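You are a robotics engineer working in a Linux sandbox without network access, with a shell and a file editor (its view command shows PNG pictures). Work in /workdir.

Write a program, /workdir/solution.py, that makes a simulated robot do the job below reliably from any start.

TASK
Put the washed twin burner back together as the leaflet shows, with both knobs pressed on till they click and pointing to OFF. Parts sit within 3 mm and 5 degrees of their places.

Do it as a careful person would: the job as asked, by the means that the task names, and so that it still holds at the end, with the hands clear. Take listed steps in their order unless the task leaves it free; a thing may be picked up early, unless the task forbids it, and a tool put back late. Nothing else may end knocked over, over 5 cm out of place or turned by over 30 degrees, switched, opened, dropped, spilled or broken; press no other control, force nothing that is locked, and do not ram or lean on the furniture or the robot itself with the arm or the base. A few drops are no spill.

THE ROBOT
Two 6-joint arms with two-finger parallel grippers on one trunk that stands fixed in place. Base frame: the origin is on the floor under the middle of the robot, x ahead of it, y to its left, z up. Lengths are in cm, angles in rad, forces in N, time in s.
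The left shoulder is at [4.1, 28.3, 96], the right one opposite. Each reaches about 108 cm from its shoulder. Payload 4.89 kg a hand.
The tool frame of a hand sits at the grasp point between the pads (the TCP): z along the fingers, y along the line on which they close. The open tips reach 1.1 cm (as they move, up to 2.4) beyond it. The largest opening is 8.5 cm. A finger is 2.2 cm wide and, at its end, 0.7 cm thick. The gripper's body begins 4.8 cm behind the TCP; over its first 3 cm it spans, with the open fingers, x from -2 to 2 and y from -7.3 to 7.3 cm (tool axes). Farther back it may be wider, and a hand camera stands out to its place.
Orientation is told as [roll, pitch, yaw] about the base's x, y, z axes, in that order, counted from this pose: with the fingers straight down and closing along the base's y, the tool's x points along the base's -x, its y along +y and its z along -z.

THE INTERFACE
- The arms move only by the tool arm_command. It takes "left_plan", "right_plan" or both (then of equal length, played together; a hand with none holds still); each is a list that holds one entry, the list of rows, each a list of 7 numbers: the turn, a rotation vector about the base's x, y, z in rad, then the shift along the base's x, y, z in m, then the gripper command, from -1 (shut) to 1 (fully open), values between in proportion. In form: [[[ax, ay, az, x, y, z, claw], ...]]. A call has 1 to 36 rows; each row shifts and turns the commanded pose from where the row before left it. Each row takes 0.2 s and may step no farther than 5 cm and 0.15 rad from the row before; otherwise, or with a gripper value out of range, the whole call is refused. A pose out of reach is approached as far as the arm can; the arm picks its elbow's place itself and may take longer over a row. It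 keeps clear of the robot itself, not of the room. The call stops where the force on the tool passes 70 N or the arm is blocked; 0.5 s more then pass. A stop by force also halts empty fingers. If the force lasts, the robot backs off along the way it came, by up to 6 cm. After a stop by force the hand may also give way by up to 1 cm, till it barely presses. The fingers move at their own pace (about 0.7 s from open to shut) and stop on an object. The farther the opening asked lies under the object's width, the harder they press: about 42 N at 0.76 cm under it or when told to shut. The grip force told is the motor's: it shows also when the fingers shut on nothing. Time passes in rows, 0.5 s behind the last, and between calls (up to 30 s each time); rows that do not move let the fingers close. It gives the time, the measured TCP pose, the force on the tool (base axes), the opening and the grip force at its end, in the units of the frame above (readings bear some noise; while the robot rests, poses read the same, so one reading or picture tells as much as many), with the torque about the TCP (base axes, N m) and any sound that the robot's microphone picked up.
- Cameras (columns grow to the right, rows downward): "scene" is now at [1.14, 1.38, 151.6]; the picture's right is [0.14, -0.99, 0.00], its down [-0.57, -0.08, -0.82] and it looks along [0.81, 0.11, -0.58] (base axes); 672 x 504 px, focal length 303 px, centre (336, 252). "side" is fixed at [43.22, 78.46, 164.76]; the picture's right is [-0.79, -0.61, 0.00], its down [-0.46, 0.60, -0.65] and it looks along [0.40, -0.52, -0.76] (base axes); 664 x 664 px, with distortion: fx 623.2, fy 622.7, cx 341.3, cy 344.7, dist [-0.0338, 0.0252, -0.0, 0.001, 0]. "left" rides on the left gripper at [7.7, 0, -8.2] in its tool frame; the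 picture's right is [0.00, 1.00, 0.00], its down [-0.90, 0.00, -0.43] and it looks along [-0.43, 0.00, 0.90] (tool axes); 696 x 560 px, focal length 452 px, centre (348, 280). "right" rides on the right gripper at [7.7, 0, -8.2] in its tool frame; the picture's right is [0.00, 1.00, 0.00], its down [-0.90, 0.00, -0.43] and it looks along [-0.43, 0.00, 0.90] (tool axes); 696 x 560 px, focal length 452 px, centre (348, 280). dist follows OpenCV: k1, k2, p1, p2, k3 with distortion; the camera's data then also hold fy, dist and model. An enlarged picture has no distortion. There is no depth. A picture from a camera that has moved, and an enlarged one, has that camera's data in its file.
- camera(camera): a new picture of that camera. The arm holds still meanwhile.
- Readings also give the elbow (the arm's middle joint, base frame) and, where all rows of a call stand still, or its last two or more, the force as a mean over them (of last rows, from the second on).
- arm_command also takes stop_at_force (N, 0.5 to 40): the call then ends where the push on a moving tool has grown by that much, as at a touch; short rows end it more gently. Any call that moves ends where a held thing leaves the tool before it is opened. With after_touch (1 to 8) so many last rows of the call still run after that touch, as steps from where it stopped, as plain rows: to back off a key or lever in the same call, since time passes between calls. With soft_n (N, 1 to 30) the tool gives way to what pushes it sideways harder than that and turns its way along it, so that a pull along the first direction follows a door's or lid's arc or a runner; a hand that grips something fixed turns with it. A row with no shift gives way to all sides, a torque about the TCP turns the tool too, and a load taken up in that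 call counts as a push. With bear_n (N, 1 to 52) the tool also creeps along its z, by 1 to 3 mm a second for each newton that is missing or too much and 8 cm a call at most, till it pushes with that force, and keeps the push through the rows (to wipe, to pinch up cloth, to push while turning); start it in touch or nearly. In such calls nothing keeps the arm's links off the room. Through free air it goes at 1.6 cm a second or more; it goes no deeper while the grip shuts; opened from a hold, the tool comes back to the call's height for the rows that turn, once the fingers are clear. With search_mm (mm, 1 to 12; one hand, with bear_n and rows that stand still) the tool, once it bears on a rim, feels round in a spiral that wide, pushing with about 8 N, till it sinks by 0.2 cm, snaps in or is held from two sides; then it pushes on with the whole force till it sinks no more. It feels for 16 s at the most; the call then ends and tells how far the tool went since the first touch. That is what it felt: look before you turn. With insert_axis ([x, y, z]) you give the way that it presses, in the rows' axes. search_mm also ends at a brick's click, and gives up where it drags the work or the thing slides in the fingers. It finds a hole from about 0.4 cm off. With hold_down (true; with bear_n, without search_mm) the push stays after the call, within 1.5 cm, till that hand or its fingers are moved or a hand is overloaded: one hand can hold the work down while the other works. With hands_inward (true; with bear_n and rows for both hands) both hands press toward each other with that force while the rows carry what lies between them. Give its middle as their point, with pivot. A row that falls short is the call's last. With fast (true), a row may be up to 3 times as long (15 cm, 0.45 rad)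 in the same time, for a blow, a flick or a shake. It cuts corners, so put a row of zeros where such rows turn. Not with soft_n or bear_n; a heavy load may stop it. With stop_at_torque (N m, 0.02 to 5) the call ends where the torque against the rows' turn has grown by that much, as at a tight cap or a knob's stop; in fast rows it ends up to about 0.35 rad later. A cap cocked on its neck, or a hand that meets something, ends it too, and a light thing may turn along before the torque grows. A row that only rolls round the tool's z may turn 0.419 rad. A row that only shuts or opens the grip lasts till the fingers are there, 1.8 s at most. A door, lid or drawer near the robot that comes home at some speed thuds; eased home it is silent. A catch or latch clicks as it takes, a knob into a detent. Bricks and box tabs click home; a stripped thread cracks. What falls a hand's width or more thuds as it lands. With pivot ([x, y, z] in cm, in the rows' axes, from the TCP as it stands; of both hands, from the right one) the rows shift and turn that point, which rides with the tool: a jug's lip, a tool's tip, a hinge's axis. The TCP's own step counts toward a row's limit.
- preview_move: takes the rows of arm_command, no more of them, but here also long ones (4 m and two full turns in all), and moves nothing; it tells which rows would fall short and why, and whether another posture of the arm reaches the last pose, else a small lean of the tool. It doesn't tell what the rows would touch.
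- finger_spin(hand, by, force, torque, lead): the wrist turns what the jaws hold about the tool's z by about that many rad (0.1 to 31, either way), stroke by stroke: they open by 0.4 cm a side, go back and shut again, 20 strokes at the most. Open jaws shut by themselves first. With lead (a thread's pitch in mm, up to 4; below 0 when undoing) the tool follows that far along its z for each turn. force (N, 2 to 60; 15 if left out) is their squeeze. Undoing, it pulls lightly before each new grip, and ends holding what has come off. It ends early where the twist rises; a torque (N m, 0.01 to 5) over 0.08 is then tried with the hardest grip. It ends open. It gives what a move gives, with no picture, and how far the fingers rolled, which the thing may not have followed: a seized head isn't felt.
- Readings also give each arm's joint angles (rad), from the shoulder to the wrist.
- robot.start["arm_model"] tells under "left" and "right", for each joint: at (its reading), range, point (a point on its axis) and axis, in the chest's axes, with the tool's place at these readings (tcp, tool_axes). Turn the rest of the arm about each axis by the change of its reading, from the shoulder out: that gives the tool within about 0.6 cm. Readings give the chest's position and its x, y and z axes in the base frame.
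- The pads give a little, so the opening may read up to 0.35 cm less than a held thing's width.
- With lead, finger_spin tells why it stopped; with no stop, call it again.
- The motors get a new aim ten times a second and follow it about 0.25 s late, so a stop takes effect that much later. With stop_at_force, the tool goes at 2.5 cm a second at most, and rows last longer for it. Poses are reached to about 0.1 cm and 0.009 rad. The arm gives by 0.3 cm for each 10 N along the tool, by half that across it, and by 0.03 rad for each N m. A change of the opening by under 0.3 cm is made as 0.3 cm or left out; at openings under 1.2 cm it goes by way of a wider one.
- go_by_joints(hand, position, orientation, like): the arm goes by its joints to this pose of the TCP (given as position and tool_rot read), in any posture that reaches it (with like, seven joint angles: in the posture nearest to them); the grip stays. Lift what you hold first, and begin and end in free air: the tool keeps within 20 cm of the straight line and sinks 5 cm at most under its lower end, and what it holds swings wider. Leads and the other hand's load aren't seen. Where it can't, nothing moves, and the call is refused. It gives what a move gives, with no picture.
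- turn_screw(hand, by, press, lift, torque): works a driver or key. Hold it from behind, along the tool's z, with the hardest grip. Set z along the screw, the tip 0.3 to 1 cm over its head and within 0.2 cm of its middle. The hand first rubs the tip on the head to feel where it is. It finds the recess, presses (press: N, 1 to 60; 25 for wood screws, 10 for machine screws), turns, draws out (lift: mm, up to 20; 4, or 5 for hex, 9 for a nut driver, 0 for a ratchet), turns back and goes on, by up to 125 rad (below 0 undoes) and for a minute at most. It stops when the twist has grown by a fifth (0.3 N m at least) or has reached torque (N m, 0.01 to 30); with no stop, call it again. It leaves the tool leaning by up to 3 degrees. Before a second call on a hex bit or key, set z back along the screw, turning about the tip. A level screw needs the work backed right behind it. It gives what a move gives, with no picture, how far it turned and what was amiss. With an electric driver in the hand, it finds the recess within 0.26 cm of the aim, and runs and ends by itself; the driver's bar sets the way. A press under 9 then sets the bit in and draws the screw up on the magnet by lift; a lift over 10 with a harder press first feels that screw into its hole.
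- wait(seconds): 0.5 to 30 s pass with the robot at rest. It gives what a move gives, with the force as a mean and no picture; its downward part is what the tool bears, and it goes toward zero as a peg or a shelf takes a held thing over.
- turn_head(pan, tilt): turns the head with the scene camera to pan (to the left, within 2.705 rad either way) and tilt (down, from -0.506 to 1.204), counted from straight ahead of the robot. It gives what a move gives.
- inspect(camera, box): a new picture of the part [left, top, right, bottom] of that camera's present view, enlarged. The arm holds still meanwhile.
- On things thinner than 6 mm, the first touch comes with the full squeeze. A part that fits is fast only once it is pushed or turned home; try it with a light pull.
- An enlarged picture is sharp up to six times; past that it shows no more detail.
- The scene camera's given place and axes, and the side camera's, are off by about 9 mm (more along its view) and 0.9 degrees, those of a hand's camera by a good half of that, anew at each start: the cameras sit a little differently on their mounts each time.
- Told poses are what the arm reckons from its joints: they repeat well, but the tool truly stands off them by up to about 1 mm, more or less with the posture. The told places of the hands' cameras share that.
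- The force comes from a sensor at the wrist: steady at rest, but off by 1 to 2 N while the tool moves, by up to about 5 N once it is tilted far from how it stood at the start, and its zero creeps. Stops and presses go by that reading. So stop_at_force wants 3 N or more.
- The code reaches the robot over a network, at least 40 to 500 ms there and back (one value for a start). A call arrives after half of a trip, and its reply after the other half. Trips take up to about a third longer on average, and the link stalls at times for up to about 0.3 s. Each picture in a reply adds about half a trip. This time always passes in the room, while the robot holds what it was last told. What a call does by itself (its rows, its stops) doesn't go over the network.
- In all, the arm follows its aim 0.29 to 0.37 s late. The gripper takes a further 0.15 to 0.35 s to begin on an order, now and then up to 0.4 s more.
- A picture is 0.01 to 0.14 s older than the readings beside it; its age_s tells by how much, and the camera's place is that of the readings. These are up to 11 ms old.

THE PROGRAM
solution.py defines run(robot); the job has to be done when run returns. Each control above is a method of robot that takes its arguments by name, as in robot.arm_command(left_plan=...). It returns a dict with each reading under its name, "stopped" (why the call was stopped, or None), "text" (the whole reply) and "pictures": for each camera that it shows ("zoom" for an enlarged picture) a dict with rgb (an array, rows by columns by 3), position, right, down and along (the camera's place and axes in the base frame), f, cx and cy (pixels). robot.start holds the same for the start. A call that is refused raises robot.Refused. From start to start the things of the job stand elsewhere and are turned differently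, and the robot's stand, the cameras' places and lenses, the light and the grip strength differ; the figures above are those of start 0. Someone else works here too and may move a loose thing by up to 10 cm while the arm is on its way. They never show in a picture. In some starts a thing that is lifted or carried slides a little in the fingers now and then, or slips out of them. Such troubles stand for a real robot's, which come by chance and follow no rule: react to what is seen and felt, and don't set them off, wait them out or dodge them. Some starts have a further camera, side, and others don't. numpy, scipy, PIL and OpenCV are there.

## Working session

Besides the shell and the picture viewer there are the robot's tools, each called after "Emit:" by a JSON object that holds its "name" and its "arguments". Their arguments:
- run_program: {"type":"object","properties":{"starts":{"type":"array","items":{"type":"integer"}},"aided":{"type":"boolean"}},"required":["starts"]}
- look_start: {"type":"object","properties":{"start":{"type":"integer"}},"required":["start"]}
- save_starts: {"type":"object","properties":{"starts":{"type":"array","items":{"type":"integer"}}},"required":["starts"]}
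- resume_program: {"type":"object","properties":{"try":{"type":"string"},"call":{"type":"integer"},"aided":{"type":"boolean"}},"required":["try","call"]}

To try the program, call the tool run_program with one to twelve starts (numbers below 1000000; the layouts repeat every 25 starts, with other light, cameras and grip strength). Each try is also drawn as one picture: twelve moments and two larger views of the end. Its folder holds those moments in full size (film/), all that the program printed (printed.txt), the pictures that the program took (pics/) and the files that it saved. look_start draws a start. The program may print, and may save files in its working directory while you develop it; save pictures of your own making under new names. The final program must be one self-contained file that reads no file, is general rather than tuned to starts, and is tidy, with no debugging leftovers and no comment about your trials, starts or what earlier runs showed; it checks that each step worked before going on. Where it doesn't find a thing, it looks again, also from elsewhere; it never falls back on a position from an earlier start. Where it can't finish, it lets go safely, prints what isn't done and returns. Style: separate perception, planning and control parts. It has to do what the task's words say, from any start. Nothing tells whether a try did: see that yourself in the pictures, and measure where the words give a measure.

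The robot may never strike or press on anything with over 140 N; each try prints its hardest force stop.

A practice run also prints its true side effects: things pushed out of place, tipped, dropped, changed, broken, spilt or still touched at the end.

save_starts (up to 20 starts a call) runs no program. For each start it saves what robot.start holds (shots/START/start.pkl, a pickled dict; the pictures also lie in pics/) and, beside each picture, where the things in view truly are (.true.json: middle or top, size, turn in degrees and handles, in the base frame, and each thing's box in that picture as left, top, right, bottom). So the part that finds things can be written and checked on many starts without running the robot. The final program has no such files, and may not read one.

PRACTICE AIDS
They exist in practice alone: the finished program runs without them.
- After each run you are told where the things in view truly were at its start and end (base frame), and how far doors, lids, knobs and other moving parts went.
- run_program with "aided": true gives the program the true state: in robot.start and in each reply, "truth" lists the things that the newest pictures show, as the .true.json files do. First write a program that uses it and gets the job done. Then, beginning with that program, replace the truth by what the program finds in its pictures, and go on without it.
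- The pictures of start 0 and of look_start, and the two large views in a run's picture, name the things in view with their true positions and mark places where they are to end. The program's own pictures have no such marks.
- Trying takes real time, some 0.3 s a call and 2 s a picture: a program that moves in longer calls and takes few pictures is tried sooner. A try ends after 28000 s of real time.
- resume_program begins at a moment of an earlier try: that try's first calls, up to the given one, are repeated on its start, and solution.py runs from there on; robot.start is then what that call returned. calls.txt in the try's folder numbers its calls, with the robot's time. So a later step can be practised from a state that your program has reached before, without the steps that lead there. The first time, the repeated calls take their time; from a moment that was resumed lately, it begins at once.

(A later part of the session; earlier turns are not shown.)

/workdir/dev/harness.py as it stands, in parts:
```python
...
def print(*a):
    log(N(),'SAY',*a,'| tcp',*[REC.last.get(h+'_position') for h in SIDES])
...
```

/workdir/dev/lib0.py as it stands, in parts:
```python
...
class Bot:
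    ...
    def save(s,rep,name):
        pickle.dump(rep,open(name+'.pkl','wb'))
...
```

Emit:
{"name": "run_program", "arguments": {"starts": [1000,1001,1002,1003,1004,1005,1006,1007]}}

```text
start 1000: the program ran to its end; ended at 674 s after 285 calls; force stops 0; side effects: none; picture: runs/019_start1000/film.png
truly, at the start (base frame, cm): twin burner middle [87.9, 7.9, 78.7], turned -86.0 degrees; drip pan middle [68.5, 48.8, 75.0], turned 47.0 degrees; large burner head middle [68.0, 29.9, 75.4], turned 4.0 degrees; large flame ring middle [65.8, 6.1, 74.6], turned 19.0 degrees; large burner cap middle [87.7, 39.1, 74.7], turned -99.0 degrees; round pan stand middle [105.3, 45.6, 76.4], turned 105.0 degrees; drip pan middle [68.1, -29.8, 75.0], turned -124.0 degrees; small burner head middle [67.6, -8.9, 75.4], turned 92.0 degrees; small flame ring middle [67.2, 14.5, 74.6], turned 20.0 degrees; small burner cap middle [85.8, -25.5, 74.7], turned -37.0 degrees; round pan stand middle [99.4, -30.8, 76.4], turned 178.0 degrees; burner knob middle [67.8, 22.0, 75.4], turned -105.0 degrees; burner knob middle [69.1, -2.2, 75.4], turned -70.0 degrees
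truly, at the end (base frame, cm): twin burner middle [87.9, 7.9, 78.7], turned -86.0 degrees; drip pan middle [89.7, 19.2, 80.8], turned 22.0 degrees; large burner head middle [90.6, 19.3, 82.0], turned -86.0 degrees; large flame ring middle [89.8, 19.2, 83.4], turned -48.0 degrees; large burner cap middle [89.8, 19.3, 84.2], turned -80.0 degrees; round pan stand middle [89.7, 19.3, 83.4], turned -176.0 degrees; drip pan middle [91.3, -3.1, 80.8], turned -176.0 degrees; small burner head middle [92.4, -3.1, 82.0], turned -86.0 degrees; small flame ring middle [91.3, -3.1, 83.4], turned 151.0 degrees; small burner cap middle [91.3, -3.2, 84.2], turned -64.0 degrees; round pan stand middle [91.4, -3.0, 83.4], turned -86.0 degrees; burner knob middle [78.7, 11.8, 82.7], turned -86.0 degrees; burner knob middle [79.3, 2.8, 82.7], turned -85.0 degrees
Looking again: the pan stand is not where it was.
The burner is assembled.

start 1001: the program ran to its end; ended at 636 s after 276 calls; force stops 0; side effects: none; picture: runs/019_start1001/film.png
truly, at the start (base frame, cm): twin burner middle [91.1, 20.1, 78.7], turned -88.0 degrees; drip pan middle [71.4, 57.4, 75.0], turned -142.0 degrees; large burner head middle [70.1, 39.5, 75.4], turned 1.0 degrees; large flame ring middle [72.6, 15.5, 74.6], turned -90.0 degrees; large burner cap middle [88.0, 50.9, 74.7], turned -99.0 degrees; round pan stand middle [102.0, 53.5, 76.4], turned -90.0 degrees; drip pan middle [72.0, -19.8, 75.0], turned 68.0 degrees; small burner head middle [69.9, -3.1, 75.4], turned -174.0 degrees; small flame ring middle [73.4, 24.5, 74.6], turned -81.0 degrees; small burner cap middle [87.7, -7.8, 74.7], turned -120.0 degrees; round pan stand middle [104.4, -21.2, 76.4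], turned -109.0 degrees; burner knob middle [74.1, 31.7, 75.4], turned -116.0 degrees; burner knob middle [69.4, 5.3, 75.4], turned -66.0 degrees
truly, at the end (base frame, cm): twin burner middle [91.1, 20.1, 78.7], turned -88.0 degrees; drip pan middle [93.5, 31.4, 80.8], turned -159.0 degrees; large burner head middle [94.3, 31.4, 82.0], turned -88.0 degrees; large flame ring middle [93.5, 31.4, 83.4], turned 148.0 degrees; large burner cap middle [93.5, 31.4, 84.2], turned -78.0 degrees; round pan stand middle [93.6, 31.3, 83.4], turned -88.0 degrees; drip pan middle [94.1, 9.0, 80.8], turned 148.0 degrees; small burner head middle [95.2, 9.1, 82.0], turned -89.0 degrees; small flame ring middle [94.2, 9.0, 83.4], turned -179.0 degrees; small burner cap middle [94.1, 9.0, 84.2], turned -171.0 degrees; round pan stand middle [94.2, 9.0, 83.4], turned -89.0 degrees; burner knob middle [82.1, 24.3, 82.7], turned -88.0 degrees; burner knob middle [82.3, 15.4, 82.7], turned -88.0 degrees
The burner is assembled.

start 1002: the program ran to its end; ended at 663 s after 275 calls; force stops 0; side effects: none; picture: runs/019_start1002/film.png
truly, at the start (base frame, cm): twin burner middle [91.2, 14.2, 78.7], turned -90.0 degrees; drip pan middle [76.4, 53.7, 75.0], turned -107.0 degrees; large burner head middle [73.3, 34.9, 75.4], turned 3.0 degrees; large flame ring middle [72.7, 11.8, 74.6], turned -87.0 degrees; large burner cap middle [92.6, 58.8, 74.7], turned -113.0 degrees; round pan stand middle [109.6, 53.6, 76.4], turned 69.0 degrees; drip pan middle [83.1, -30.7, 75.0], turned -173.0 degrees; small burner head middle [71.5, -10.6, 75.4], turned -114.0 degrees; small flame ring middle [73.2, 19.6, 74.6], turned 166.0 degrees; small burner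 cap middle [88.6, -17.4, 74.7], turned 68.0 degrees; round pan stand middle [108.4, -18.0, 76.4], turned 90.0 degrees; burner knob middle [69.0, 26.3, 75.4], turned -101.0 degrees; burner knob middle [72.9, 0.0, 75.4], turned -152.0 degrees
truly, at the end (base frame, cm): twin burner middle [91.2, 14.2, 78.7], turned -90.0 degrees; drip pan middle [93.8, 25.5, 80.8], turned -112.0 degrees; large burner head middle [94.7, 25.4, 82.0], turned -90.0 degrees; large flame ring middle [94.0, 25.4, 83.4], turned 151.0 degrees; large burner cap middle [94.0, 25.4, 84.2], turned -118.0 degrees; round pan stand middle [94.0, 25.4, 83.4], turned 90.0 degrees; drip pan middle [93.8, 3.0, 80.8], turned 90.0 degrees; small burner head middle [95.0, 3.0, 82.0], turned -90.0 degrees; small flame ring middle [93.9, 3.0, 83.4], turned 84.0 degrees; small burner cap middle [93.9, 3.0, 84.2], turned 8.0 degrees; round pan stand middle [93.8, 2.9, 83.4], turned 90.0 degrees; burner knob middle [82.3, 18.7, 82.7], turned -90.0 degrees; burner knob middle [82.3, 9.7, 82.7], turned -90.0 degrees
The burner is assembled.

start 1003: the program ran to its end; ended at 659 s after 291 calls; force stops 0; side effects: none; picture: runs/019_start1003/film.png
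truly, at the start (base frame, cm): twin burner middle [91.3, 14.0, 78.7], turned -90.0 degrees; drip pan middle [69.4, 53.4, 75.0], turned -176.0 degrees; large burner head middle [65.4, 33.1, 75.4], turned -141.0 degrees; large flame ring middle [73.0, 11.8, 74.6], turned 126.0 degrees; large burner cap middle [83.7, 43.1, 74.7], turned -95.0 degrees; round pan stand middle [100.6, 51.4, 76.4], turned 155.0 degrees; drip pan middle [74.5, -22.8, 75.0], turned -143.0 degrees; small burner head middle [69.5, -1.7, 75.4], turned 175.0 degrees; small flame ring middle [63.8, 14.5, 74.6], turned -179.0 degrees; small burner cap middle [90.5, -29.7, 74.7], turned -35.0 degrees; round pan stand middle [104.6, -22.0, 76.4], turned -83.0 degrees; burner knob middle [74.2, 25.5, 75.4], turned -2.0 degrees; burner knob middle [65.0, 6.4, 75.4], turned 70.0 degrees
truly, at the end (base frame, cm): twin burner middle [91.3, 14.0, 78.7], turned -90.0 degrees; drip pan middle [94.0, 25.2, 80.8], turned 176.0 degrees; large burner head middle [94.8, 25.2, 82.0], turned -89.0 degrees; large flame ring middle [94.0, 25.3, 83.4], turned 10.0 degrees; large burner cap middle [93.9, 25.3, 84.2], turned -30.0 degrees; round pan stand middle [93.9, 25.2, 83.4], turned 91.0 degrees; drip pan middle [93.9, 2.7, 80.8], turned -108.0 degrees; small burner head middle [95.2, 2.8, 82.0], turned -90.0 degrees; small flame ring middle [94.1, 2.8, 83.4], turned -49.0 degrees; small burner cap middle [94.1, 2.8, 84.2], turned -111.0 degrees; round pan stand middle [94.0, 2.8, 83.4], turned -90.0 degrees; burner knob middle [82.4, 18.4, 82.7], turned -90.0 degrees; burner knob middle [82.4, 9.5, 82.7], turned -90.0 degrees
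Looking again: the small burner cap has moved.
The burner is assembled.

start 1004: the program ran to its end; ended at 834 s after 316 calls; force stops 0; side effects: none; picture: runs/019_start1004/film.png
truly, at the start (base frame, cm): twin burner middle [90.5, 14.9, 78.7], turned -89.0 degrees; drip pan middle [77.2, 61.9, 75.0], turned 40.0 degrees; large burner head middle [67.4, 37.1, 75.4], turned 154.0 degrees; large flame ring middle [67.0, 10.2, 74.6], turned 4.0 degrees; large burner cap middle [85.8, 45.6, 74.7], turned -74.0 degrees; round pan stand middle [103.8, 52.6, 76.4], turned -105.0 degrees; drip pan middle [73.0, -28.9, 75.0], turned -60.0 degrees; small burner head middle [66.6, -9.8, 75.4], turned 166.0 degrees; small flame ring middle [72.9, 18.9, 74.6], turned -81.0 degrees; small burner cap middle [77.8, -12.9, 74.7], turned -79.0 degrees; round pan stand middle [96.0, -27.7, 76.4], turned -79.0 degrees; burner knob middle [66.1, 19.7, 75.4], turned -95.0 degrees; burner knob middle [68.5, 0.9, 75.4], turned -37.0 degrees
truly, at the end (base frame, cm): twin burner middle [90.5, 14.9, 78.7], turned -89.0 degrees; drip pan middle [93.1, 26.2, 80.8], turned 20.0 degrees; large burner head middle [93.8, 26.2, 82.0], turned -90.0 degrees; large flame ring middle [93.0, 26.3, 83.4], turned 122.0 degrees; large burner cap middle [93.0, 26.2, 84.2], turned -38.0 degrees; round pan stand middle [93.0, 26.1, 83.4], turned -89.0 degrees; drip pan middle [93.5, 3.7, 80.8], turned -49.0 degrees; small burner head middle [94.6, 3.8, 82.0], turned -88.0 degrees; small flame ring middle [93.4, 3.8, 83.4], turned -149.0 degrees; small burner cap middle [93.4, 3.9, 84.2], turned -167.0 degrees; round pan stand middle [93.5, 3.8, 83.4], turned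 -89.0 degrees; burner knob middle [81.5, 19.2, 82.7], turned -89.0 degrees; burner knob middle [81.7, 10.3, 82.7], turned -89.0 degrees
Looking again: the drip pan slipped out of the fingers.
Looking again: the large burner head is not where it was.
Looking again: the large burner head slipped out of the fingers.
The burner is assembled.

start 1005: the program ran to its end; ended at 765 s after 309 calls; force stops 0; side effects: none; picture: runs/019_start1005/film.png
truly, at the start (base frame, cm): twin burner middle [90.6, 14.0, 78.7], turned -91.0 degrees; drip pan middle [83.9, 63.8, 75.0], turned -131.0 degrees; large burner head middle [73.2, 41.6, 75.4], turned 179.0 degrees; large flame ring middle [72.0, 10.7, 74.6], turned -92.0 degrees; large burner cap middle [93.8, 44.6, 74.7], turned -109.0 degrees; round pan stand middle [111.4, 59.2, 76.4], turned -125.0 degrees; drip pan middle [84.7, -26.0, 75.0], turned -91.0 degrees; small burner head middle [72.3, -9.3, 75.4], turned -69.0 degrees; small flame ring middle [71.3, 18.6, 74.6], turned -58.0 degrees; small burner cap middle [86.3, -14.1, 74.7], turned 0.0 degrees; round pan stand middle [104.4, -27.0, 76.4], turned -7.0 degrees; burner knob middle [74.2, 29.2, 75.4], turned -100.0 degrees; burner knob middle [73.3, -0.5, 75.4], turned -94.0 degrees
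truly, at the end (base frame, cm): twin burner middle [90.6, 14.0, 78.7], turned -91.0 degrees; drip pan middle [93.4, 25.1, 80.8], turned -149.0 degrees; large burner head middle [94.2, 25.1, 82.0], turned -90.0 degrees; large flame ring middle [93.4, 25.2, 83.4], turned 151.0 degrees; large burner cap middle [93.4, 25.2, 84.2], turned -109.0 degrees; round pan stand middle [93.4, 25.2, 83.4], turned 179.0 degrees; drip pan middle [93.4, 2.8, 80.8], turned -170.0 degrees; small burner head middle [94.3, 2.8, 82.0], turned -90.0 degrees; small flame ring middle [93.2, 2.8, 83.4], turned -131.0 degrees; small burner cap middle [93.1, 2.9, 84.2], turned -72.0 degrees; round pan stand middle [93.2, 2.8, 83.4], turned -1.0 degrees; burner knob middle [81.7, 18.6, 82.7], turned -90.0 degrees; burner knob middle [81.7, 9.6, 82.7], turned -90.0 degrees
Looking again: the drip pan does not sit right.
Looking again: the small burner head slipped out of the fingers.
Looking again: the small flame ring slipped out of the fingers.
The burner is assembled.

start 1006: the program ran to its end; ended at 621 s after 248 calls; force stops 0; side effects: none; picture: runs/019_start1006/film.png
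truly, at the start (base frame, cm): twin burner middle [90.9, 18.6, 78.7], turned 95.0 degrees; drip pan middle [72.4, 61.9, 75.0], turned -21.0 degrees; large burner head middle [65.9, 44.2, 75.4], turned -31.0 degrees; large flame ring middle [68.4, 15.0, 74.6], turned -103.0 degrees; large burner cap middle [77.4, 46.8, 74.7], turned -7.0 degrees; round pan stand middle [100.5, 57.8, 76.4], turned -30.0 degrees; drip pan middle [75.8, -29.4, 75.0], turned 0.0 degrees; small burner head middle [65.2, -4.6, 75.4], turned 163.0 degrees; small flame ring middle [68.8, 23.2, 74.6], turned -13.0 degrees; small burner cap middle [83.9, -9.5, 74.7], turned -43.0 degrees; round pan stand middle [101.2, -27.8, 76.4], turned 174.0 degrees; burner knob middle [70.0, 29.5, 75.4], turned -4.0 degrees; burner knob middle [68.6, 6.0, 75.4], turned -150.0 degrees
truly, at the end (base frame, cm): twin burner middle [90.9, 18.6, 78.7], turned 95.0 degrees; drip pan middle [87.3, 29.6, 80.8], turned -48.0 degrees; large burner head middle [88.3, 7.2, 82.0], turned 95.0 degrees; large flame ring middle [89.1, 7.3, 83.4], turned 169.0 degrees; large burner cap middle [89.2, 7.3, 84.2], turned 43.0 degrees; round pan stand middle [87.3, 29.6, 83.4], turned -85.0 degrees; drip pan middle [89.3, 7.4, 80.8], turned -51.0 degrees; small burner head middle [86.2, 29.6, 82.0], turned 95.0 degrees; small flame ring middle [87.3, 29.6, 83.4], turned 125.0 degrees; small burner cap middle [87.3, 29.6, 84.2], turned -72.0 degrees; round pan stand middle [89.2, 7.2, 83.4], turned -175.0 degrees; burner knob middle [99.4, 23.8, 82.7], turned 95.0 degrees; burner knob middle [100.1, 14.9, 82.7], turned 95.0 degrees
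The burner is assembled.

start 1007: the program ran to its end; ended at 871 s after 339 calls; force stops 0; side effects: none; picture: runs/019_start1007/film.png
truly, at the start (base frame, cm): twin burner middle [92.5, 13.2, 78.7], turned -89.0 degrees; drip pan middle [84.0, 61.0, 75.0], turned -179.0 degrees; large burner head middle [73.2, 30.7, 75.4], turned 6.0 degrees; large flame ring middle [72.6, 10.5, 74.6], turned -90.0 degrees; large burner cap middle [96.7, 41.9, 74.7], turned -114.0 degrees; round pan stand middle [109.8, 57.9, 76.4], turned 72.0 degrees; drip pan middle [79.0, -29.1, 75.0], turned -111.0 degrees; small burner head middle [74.6, -13.1, 75.4], turned -16.0 degrees; small flame ring middle [67.9, 18.6, 74.6], turned -76.0 degrees; small burner cap middle [84.8, -15.0, 74.7], turned -85.0 degrees; round pan stand middle [105.2, -21.9, 76.4], turned 4.0 degrees; burner knob middle [75.4, 20.9, 75.4], turned 139.0 degrees; burner knob middle [74.9, 3.3, 75.4], turned -90.0 degrees
truly, at the end (base frame, cm): twin burner middle [92.5, 13.2, 78.7], turned -89.0 degrees; drip pan middle [95.1, 24.4, 80.8], turned -178.0 degrees; large burner head middle [95.8, 24.4, 82.0], turned -90.0 degrees; large flame ring middle [95.1, 24.5, 83.4], turned -111.0 degrees; large burner cap middle [95.0, 24.5, 84.2], turned -116.0 degrees; round pan stand middle [95.1, 24.4, 83.4], turned 91.0 degrees; drip pan middle [95.3, 2.1, 80.8], turned 152.0 degrees; small burner head middle [96.4, 2.1, 82.0], turned -89.0 degrees; small flame ring middle [95.4, 2.1, 83.4], turned 70.0 degrees; small burner cap middle [95.3, 2.0, 84.2], turned -157.0 degrees; round pan stand middle [95.4, 2.1, 83.4], turned 1.0 degrees; burner knob middle [83.5, 17.6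, 82.7], turned -89.0 degrees; burner knob middle [83.6, 8.6, 82.7], turned -89.0 degrees
Looking again: the drip pan is not in the hand as it should be.
Looking again: the drip pan is not in the hand as it should be.
Looking again: the large burner head slipped out of the fingers.
Looking again: the fingers met something over the large burner head.
The burner is assembled.
```

```bash
cd /workdir && ls runs/019_start1007 && cat runs/019_start1007/printed.txt && grep -c . runs/019_start1007/calls.txt
```

```text
calls.txt
film
film.png
pics
printed.txt
solution.py
Looking again: the drip pan is not in the hand as it should be.
Looking again: the drip pan is not in the hand as it should be.
Looking again: the large burner head slipped out of the fingers.
Looking again: the fingers met something over the large burner head.
The burner is assembled.
339
```

View /workdir/runs/019_start1007/film.png

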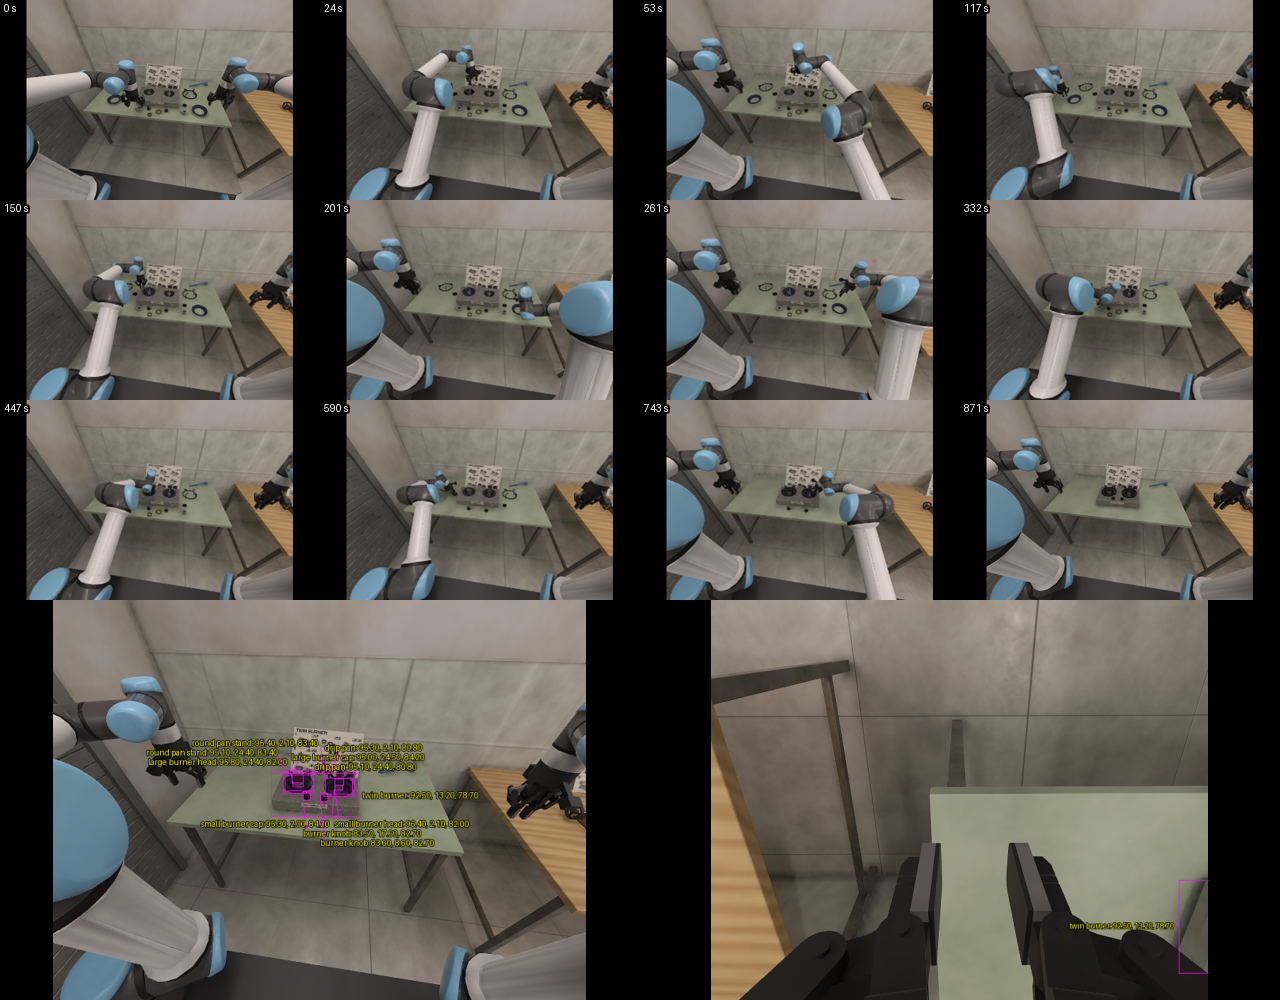

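```bash
cd /workdir/dev && cat > chk.py <<'EOF'
"""usage: chk.py FILE  (lines: START: pasted 'at the end' text) - offsets from the seats"""
import re,sys,math,numpy as np
for line in open(sys.argv[1]):
    if not line.strip(): continue
    tag,rest=line.split(':',1)
    items=[(m[0].strip(),np.array([float(v) for v in m[1].split(',')]),float(m[2])) for m in re.findall(r'([a-z ]+?) middle \[([^\]]+)\], turned (-?[\d.]+)',rest)]
    b=items[0]; best=None
    for dy in np.linspace(-.5,.5,11):
        yaw=b[2]+dy; c,s=math.cos(math.radians(yaw)),math.sin(math.radians(yaw)); R=np.array([[c,-s],[s,c]])
        rows=[]
        for n,p,t in items[1:]:
            q=R.T@(p[:2]-b[1][:2]); dz=p[2]-b[1][2]
            if 'knob' in n: g=[(x,-8.9) for x in(-4.5,4.5)]; z=4.0; per=360
            else:
                xs=[-11.2] if 'large' in n else [11.2] if 'small' in n else [-11.2,11.2]
                off=(0.8 if 'large' in n else 1.15) if 'head' in n else 0
                g=[(x,2.7+off) for x in xs]
                z={'pan':2.1,'head':3.3,'ring':4.7,'cap':5.5,'stand':4.7}[n.split()[-1]]
                per=360 if 'head' in n else 90 if 'stand' in n else 0
            d=min(math.dist(q,x) for x in g); a=abs((t-yaw+per/2)%per-per/2) if per else 0
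            rows.append((d,abs(dz-z),a,n))
        k=sum(r[0]**2 for r in rows)
        if best is None or k<best[0]: best=(k,rows)
    rows=best[1]; w=max(rows)
    print(tag,len(rows),'parts; worst offset %.2f cm (%s), height %.2f, turn %.1f deg'%(w[0],w[3],max(r[1] for r in rows),max(r[2] for r in rows)), 'OK' if w[0]<.3 and max(r[1] for r in rows)<.3 and max(r[2] for r in rows)<5 and len(rows)==12 else 'FAIL')
EOF
cat > e019.txt <<'EOF'
1000: twin burner middle [87.9, 7.9, 78.7], turned -86.0 degrees; drip pan middle [89.7, 19.2, 80.8], turned 22.0 degrees; large burner head middle [90.6, 19.3, 82.0], turned -86.0 degrees; large flame ring middle [89.8, 19.2, 83.4], turned -48.0 degrees; large burner cap middle [89.8, 19.3, 84.2], turned -80.0 degrees; round pan stand middle [89.7, 19.3, 83.4], turned -176.0 degrees; drip pan middle [91.3, -3.1, 80.8], turned -176.0 degrees; small burner head middle [92.4, -3.1, 82.0], turned -86.0 degrees; small flame ring middle [91.3, -3.1, 83.4], turned 151.0 degrees; small burner cap middle [91.3, -3.2, 84.2], turned -64.0 degrees; round pan stand middle [91.4, -3.0, 83.4], turned -86.0 degrees; burner knob middle [78.7, 11.8, 82.7], turned -86.0 degrees; burner knob middle [79.3, 2.8, 82.7], turned -85.0 degrees
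1001: twin burner middle [91.1, 20.1, 78.7], turned -88.0 degrees; drip pan middle [93.5, 31.4, 80.8], turned -159.0 degrees; large burner head middle [94.3, 31.4, 82.0], turned -88.0 degrees; large flame ring middle [93.5, 31.4, 83.4], turned 148.0 degrees; large burner cap middle [93.5, 31.4, 84.2], turned -78.0 degrees; round pan stand middle [93.6, 31.3, 83.4], turned -88.0 degrees; drip pan middle [94.1, 9.0, 80.8], turned 148.0 degrees; small burner head middle [95.2, 9.1, 82.0], turned -89.0 degrees; small flame ring middle [94.2, 9.0, 83.4], turned -179.0 degrees; small burner cap middle [94.1, 9.0, 84.2], turned -171.0 degrees; round pan stand middle [94.2, 9.0, 83.4], turned -89.0 degrees; burner knob middle [82.1, 24.3, 82.7], turned -88.0 degrees; burner knob middle [82.3, 15.4, 82.7], turned -88.0 degrees
1002: twin burner middle [91.2, 14.2, 78.7], turned -90.0 degrees; drip pan middle [93.8, 25.5, 80.8], turned -112.0 degrees; large burner head middle [94.7, 25.4, 82.0], turned -90.0 degrees; large flame ring middle [94.0, 25.4, 83.4], turned 151.0 degrees; large burner cap middle [94.0, 25.4, 84.2], turned -118.0 degrees; round pan stand middle [94.0, 25.4, 83.4], turned 90.0 degrees; drip pan middle [93.8, 3.0, 80.8], turned 90.0 degrees; small burner head middle [95.0, 3.0, 82.0], turned -90.0 degrees; small flame ring middle [93.9, 3.0, 83.4], turned 84.0 degrees; small burner cap middle [93.9, 3.0, 84.2], turned 8.0 degrees; round pan stand middle [93.8, 2.9, 83.4], turned 90.0 degrees; burner knob middle [82.3, 18.7, 82.7], turned -90.0 degrees; burner knob middle [82.3, 9.7, 82.7], turned -90.0 degrees
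1003: twin burner middle [91.3, 14.0, 78.7], turned -90.0 degrees; drip pan middle [94.0, 25.2, 80.8], turned 176.0 degrees; large burner head middle [94.8, 25.2, 82.0], turned -89.0 degrees; large flame ring middle [94.0, 25.3, 83.4], turned 10.0 degrees; large burner cap middle [93.9, 25.3, 84.2], turned -30.0 degrees; round pan stand middle [93.9, 25.2, 83.4], turned 91.0 degrees; drip pan middle [93.9, 2.7, 80.8], turned -108.0 degrees; small burner head middle [95.2, 2.8, 82.0], turned -90.0 degrees; small flame ring middle [94.1, 2.8, 83.4], turned -49.0 degrees; small burner cap middle [94.1, 2.8, 84.2], turned -111.0 degrees; round pan stand middle [94.0, 2.8, 83.4], turned -90.0 degrees; burner knob middle [82.4, 18.4, 82.7], turned -90.0 degrees; burner knob middle [82.4, 9.5, 82.7], turned -90.0 degrees
1004: twin burner middle [90.5, 14.9, 78.7], turned -89.0 degrees; drip pan middle [93.1, 26.2, 80.8], turned 20.0 degrees; large burner head middle [93.8, 26.2, 82.0], turned -90.0 degrees; large flame ring middle [93.0, 26.3, 83.4], turned 122.0 degrees; large burner cap middle [93.0, 26.2, 84.2], turned -38.0 degrees; round pan stand middle [93.0, 26.1, 83.4], turned -89.0 degrees; drip pan middle [93.5, 3.7, 80.8], turned -49.0 degrees; small burner head middle [94.6, 3.8, 82.0], turned -88.0 degrees; small flame ring middle [93.4, 3.8, 83.4], turned -149.0 degrees; small burner cap middle [93.4, 3.9, 84.2], turned -167.0 degrees; round pan stand middle [93.5, 3.8, 83.4], turned -89.0 degrees; burner knob middle [81.5, 19.2, 82.7], turned -89.0 degrees; burner knob middle [81.7, 10.3, 82.7], turned -89.0 degrees
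1005: twin burner middle [90.6, 14.0, 78.7], turned -91.0 degrees; drip pan middle [93.4, 25.1, 80.8], turned -149.0 degrees; large burner head middle [94.2, 25.1, 82.0], turned -90.0 degrees; large flame ring middle [93.4, 25.2, 83.4], turned 151.0 degrees; large burner cap middle [93.4, 25.2, 84.2], turned -109.0 degrees; round pan stand middle [93.4, 25.2, 83.4], turned 179.0 degrees; drip pan middle [93.4, 2.8, 80.8], turned -170.0 degrees; small burner head middle [94.3, 2.8, 82.0], turned -90.0 degrees; small flame ring middle [93.2, 2.8, 83.4], turned -131.0 degrees; small burner cap middle [93.1, 2.9, 84.2], turned -72.0 degrees; round pan stand middle [93.2, 2.8, 83.4], turned -1.0 degrees; burner knob middle [81.7, 18.6, 82.7], turned -90.0 degrees; burner knob middle [81.7, 9.6, 82.7], turned -90.0 degrees
1006: twin burner middle [90.9, 18.6, 78.7], turned 95.0 degrees; drip pan middle [87.3, 29.6, 80.8], turned -48.0 degrees; large burner head middle [88.3, 7.2, 82.0], turned 95.0 degrees; large flame ring middle [89.1, 7.3, 83.4], turned 169.0 degrees; large burner cap middle [89.2, 7.3, 84.2], turned 43.0 degrees; round pan stand middle [87.3, 29.6, 83.4], turned -85.0 degrees; drip pan middle [89.3, 7.4, 80.8], turned -51.0 degrees; small burner head middle [86.2, 29.6, 82.0], turned 95.0 degrees; small flame ring middle [87.3, 29.6, 83.4], turned 125.0 degrees; small burner cap middle [87.3, 29.6, 84.2], turned -72.0 degrees; round pan stand middle [89.2, 7.2, 83.4], turned -175.0 degrees; burner knob middle [99.4, 23.8, 82.7], turned 95.0 degrees; burner knob middle [100.1, 14.9, 82.7], turned 95.0 degrees
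1007: twin burner middle [92.5, 13.2, 78.7], turned -89.0 degrees; drip pan middle [95.1, 24.4, 80.8], turned -178.0 degrees; large burner head middle [95.8, 24.4, 82.0], turned -90.0 degrees; large flame ring middle [95.1, 24.5, 83.4], turned -111.0 degrees; large burner cap middle [95.0, 24.5, 84.2], turned -116.0 degrees; round pan stand middle [95.1, 24.4, 83.4], turned 91.0 degrees; drip pan middle [95.3, 2.1, 80.8], turned 152.0 degrees; small burner head middle [96.4, 2.1, 82.0], turned -89.0 degrees; small flame ring middle [95.4, 2.1, 83.4], turned 70.0 degrees; small burner cap middle [95.3, 2.0, 84.2], turned -157.0 degrees; round pan stand middle [95.4, 2.1, 83.4], turned 1.0 degrees; burner knob middle [83.5, 17.6, 82.7], turned -89.0 degrees; burner knob middle [83.6, 8.6, 82.7], turned -89.0 degrees
EOF
python3 chk.py e019.txt; cd ..; ls runs/019_start1007/pics | head -80 | tr '\n' ' '; sed -n 40,125p runs/019_start1007/calls.txt | cut -c1-150
```

```text
1000 12 parts; worst offset 0.14 cm (drip pan), height 0.00, turn 1.1 deg OK
1001 12 parts; worst offset 0.13 cm (round pan stand), height 0.00, turn 0.6 deg OK
1002 12 parts; worst offset 0.18 cm (drip pan), height 0.00, turn 0.2 deg OK
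1003 12 parts; worst offset 0.18 cm (drip pan), height 0.00, turn 0.8 deg OK
1004 12 parts; worst offset 0.15 cm (large flame ring), height 0.00, turn 1.1 deg OK
1005 12 parts; worst offset 0.20 cm (drip pan), height 0.00, turn 0.5 deg OK
1006 12 parts; worst offset 0.25 cm (drip pan), height 0.00, turn 0.3 deg OK
1007 12 parts; worst offset 0.10 cm (small burner head), height 0.00, turn 0.7 deg OK
000_left.json 000_left.png 000_right.json 000_right.png 000_scene.json 000_scene.png 000_side.json 000_side.png 004_left.json 004_left.png 006_left.json 006_left.png 009_left.json 009_left.png 011_left.json 011_left.png 014_left.json 014_left.png 017_left.json 017_left.png 019_left.json 019_left.png 022_left.json 022_left.png 025_left.json 025_left.png 029_right.json 029_right.png 031_right.json 031_right.png 034_right.json 034_right.png 036_right.json 036_right.png 039_right.json 039_right.png 041_right.json 041_right.png 044_right.json 044_right.png 047_right.json 047_right.png 052_left.json 052_left.png 056_left.json 056_left.png 060_left.json 060_left.png 062_left.json 062_left.png 072_left.json 072_left.png 076_right.json 076_right.png 079_right.json 079_right.png 083_right.json 083_right.png 091_right.json 091_right.png 093_right.json 093_right.png 095_right.json 095_right.png 098_right.json 098_right.png 101_right.json 101_right.png 105_right.json 105_right.png 112_right.json 112_right.png 115_right.json 115_right.png 117_right.json 117_right.png 119_right.json 119_right.png 123_right.json 123_right.png 40 119.4 s arm_command
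41 123.8 s arm_command
42 124.1 s camera
43 126.5 s arm_command
44 133.6 s arm_command
45 133.9 s camera
46 136.9 s arm_command
47 137.2 s camera
48 138.9 s arm_command
49 140.6 s arm_command
50 142.2 s arm_command
51 144.0 s arm_command
52 146.3 s arm_command
53 148.4 s arm_command
54 150.3 s arm_command
55 150.6 s camera
56 155.3 s arm_command
57 162.0 s arm_command
58 162.3 s camera
59 164.1 s arm_command
60 168.8 s arm_command
61 169.0 s camera
62 171.4 s arm_command
63 178.1 s arm_command
64 178.3 s camera
65 184.9 s arm_command
66 188.5 s arm_command
67 190.6 s arm_command
68 192.5 s arm_command
69 200.8 s arm_command
70 201.1 s camera
71 204.5 s arm_command
72 204.7 s camera
73 209.6 s arm_command
74 209.9 s camera
75 215.9 s arm_command
76 216.1 s camera
77 217.9 s arm_command
78 222.5 s arm_command
79 222.7 s camera
80 225.0 s arm_command
81 233.0 s arm_command
82 233.3 s camera
83 241.5 s arm_command
84 245.1 s arm_command
85 247.3 s arm_command
86 249.2 s arm_command
87 257.5 s arm_command
88 257.7 s camera
89 261.1 s arm_command
90 261.4 s camera
91 266.2 s arm_command
92 266.4 s camera
93 272.9 s arm_command
94 273.1 s camera
95 275.0 s arm_command
96 279.8 s arm_command
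97 280.0 s camera
98 282.3 s arm_command
99 288.8 s arm_command
100 289.0 s camera
101 291.9 s arm_command
102 292.1 s camera
103 293.7 s arm_command
104 295.4 s arm_command
105 297.1 s arm_command
106 298.8 s arm_command
107 300.4 s arm_command
108 302.9 s arm_command
109 304.9 s arm_command
110 306.8 s arm_command
111 307.1 s camera
112 312.7 s arm_command
113 319.8 s arm_command
114 320.0 s camera
115 321.9 s arm_command
116 326.4 s arm_command
117 326.7 s camera
118 329.0 s arm_command
119 331.9 s arm_command
120 334.5 s arm_command
121 336.4 s arm_command
122 340.6 s arm_command
123 340.9 s camera
124 344.3 s arm_command
125 344.5 s camera
```

```bash
cd /workdir && python3 - <<'EOF'
import glob,re
from PIL import Image, ImageDraw
r='runs/019_start1007'
calls=[l.split() for l in open(r+'/calls.txt') if 'camera' in l]
pics=sorted(p for p in glob.glob(r+'/pics/*.png') if not '/000_' in p)
print(len(calls),len(pics))
m={int(c[0]):p for c,p in zip(calls,pics)}
sel=[58,61,64,76,79,82,97,100,102]
W=Image.new('RGB',(3*522,3*420))
for i,c in enumerate(sel):
    im=Image.open(m[c]).convert('RGB').resize((522,420)); ImageDraw.Draw(im).text((5,5),f'{c} {m[c][-13:]}',fill=(255,255,0)); W.paste(im,((i%3)*522,(i//3)*420))
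W.save('/tmp/m1007.png')
EOF
```

```text
104 104
```

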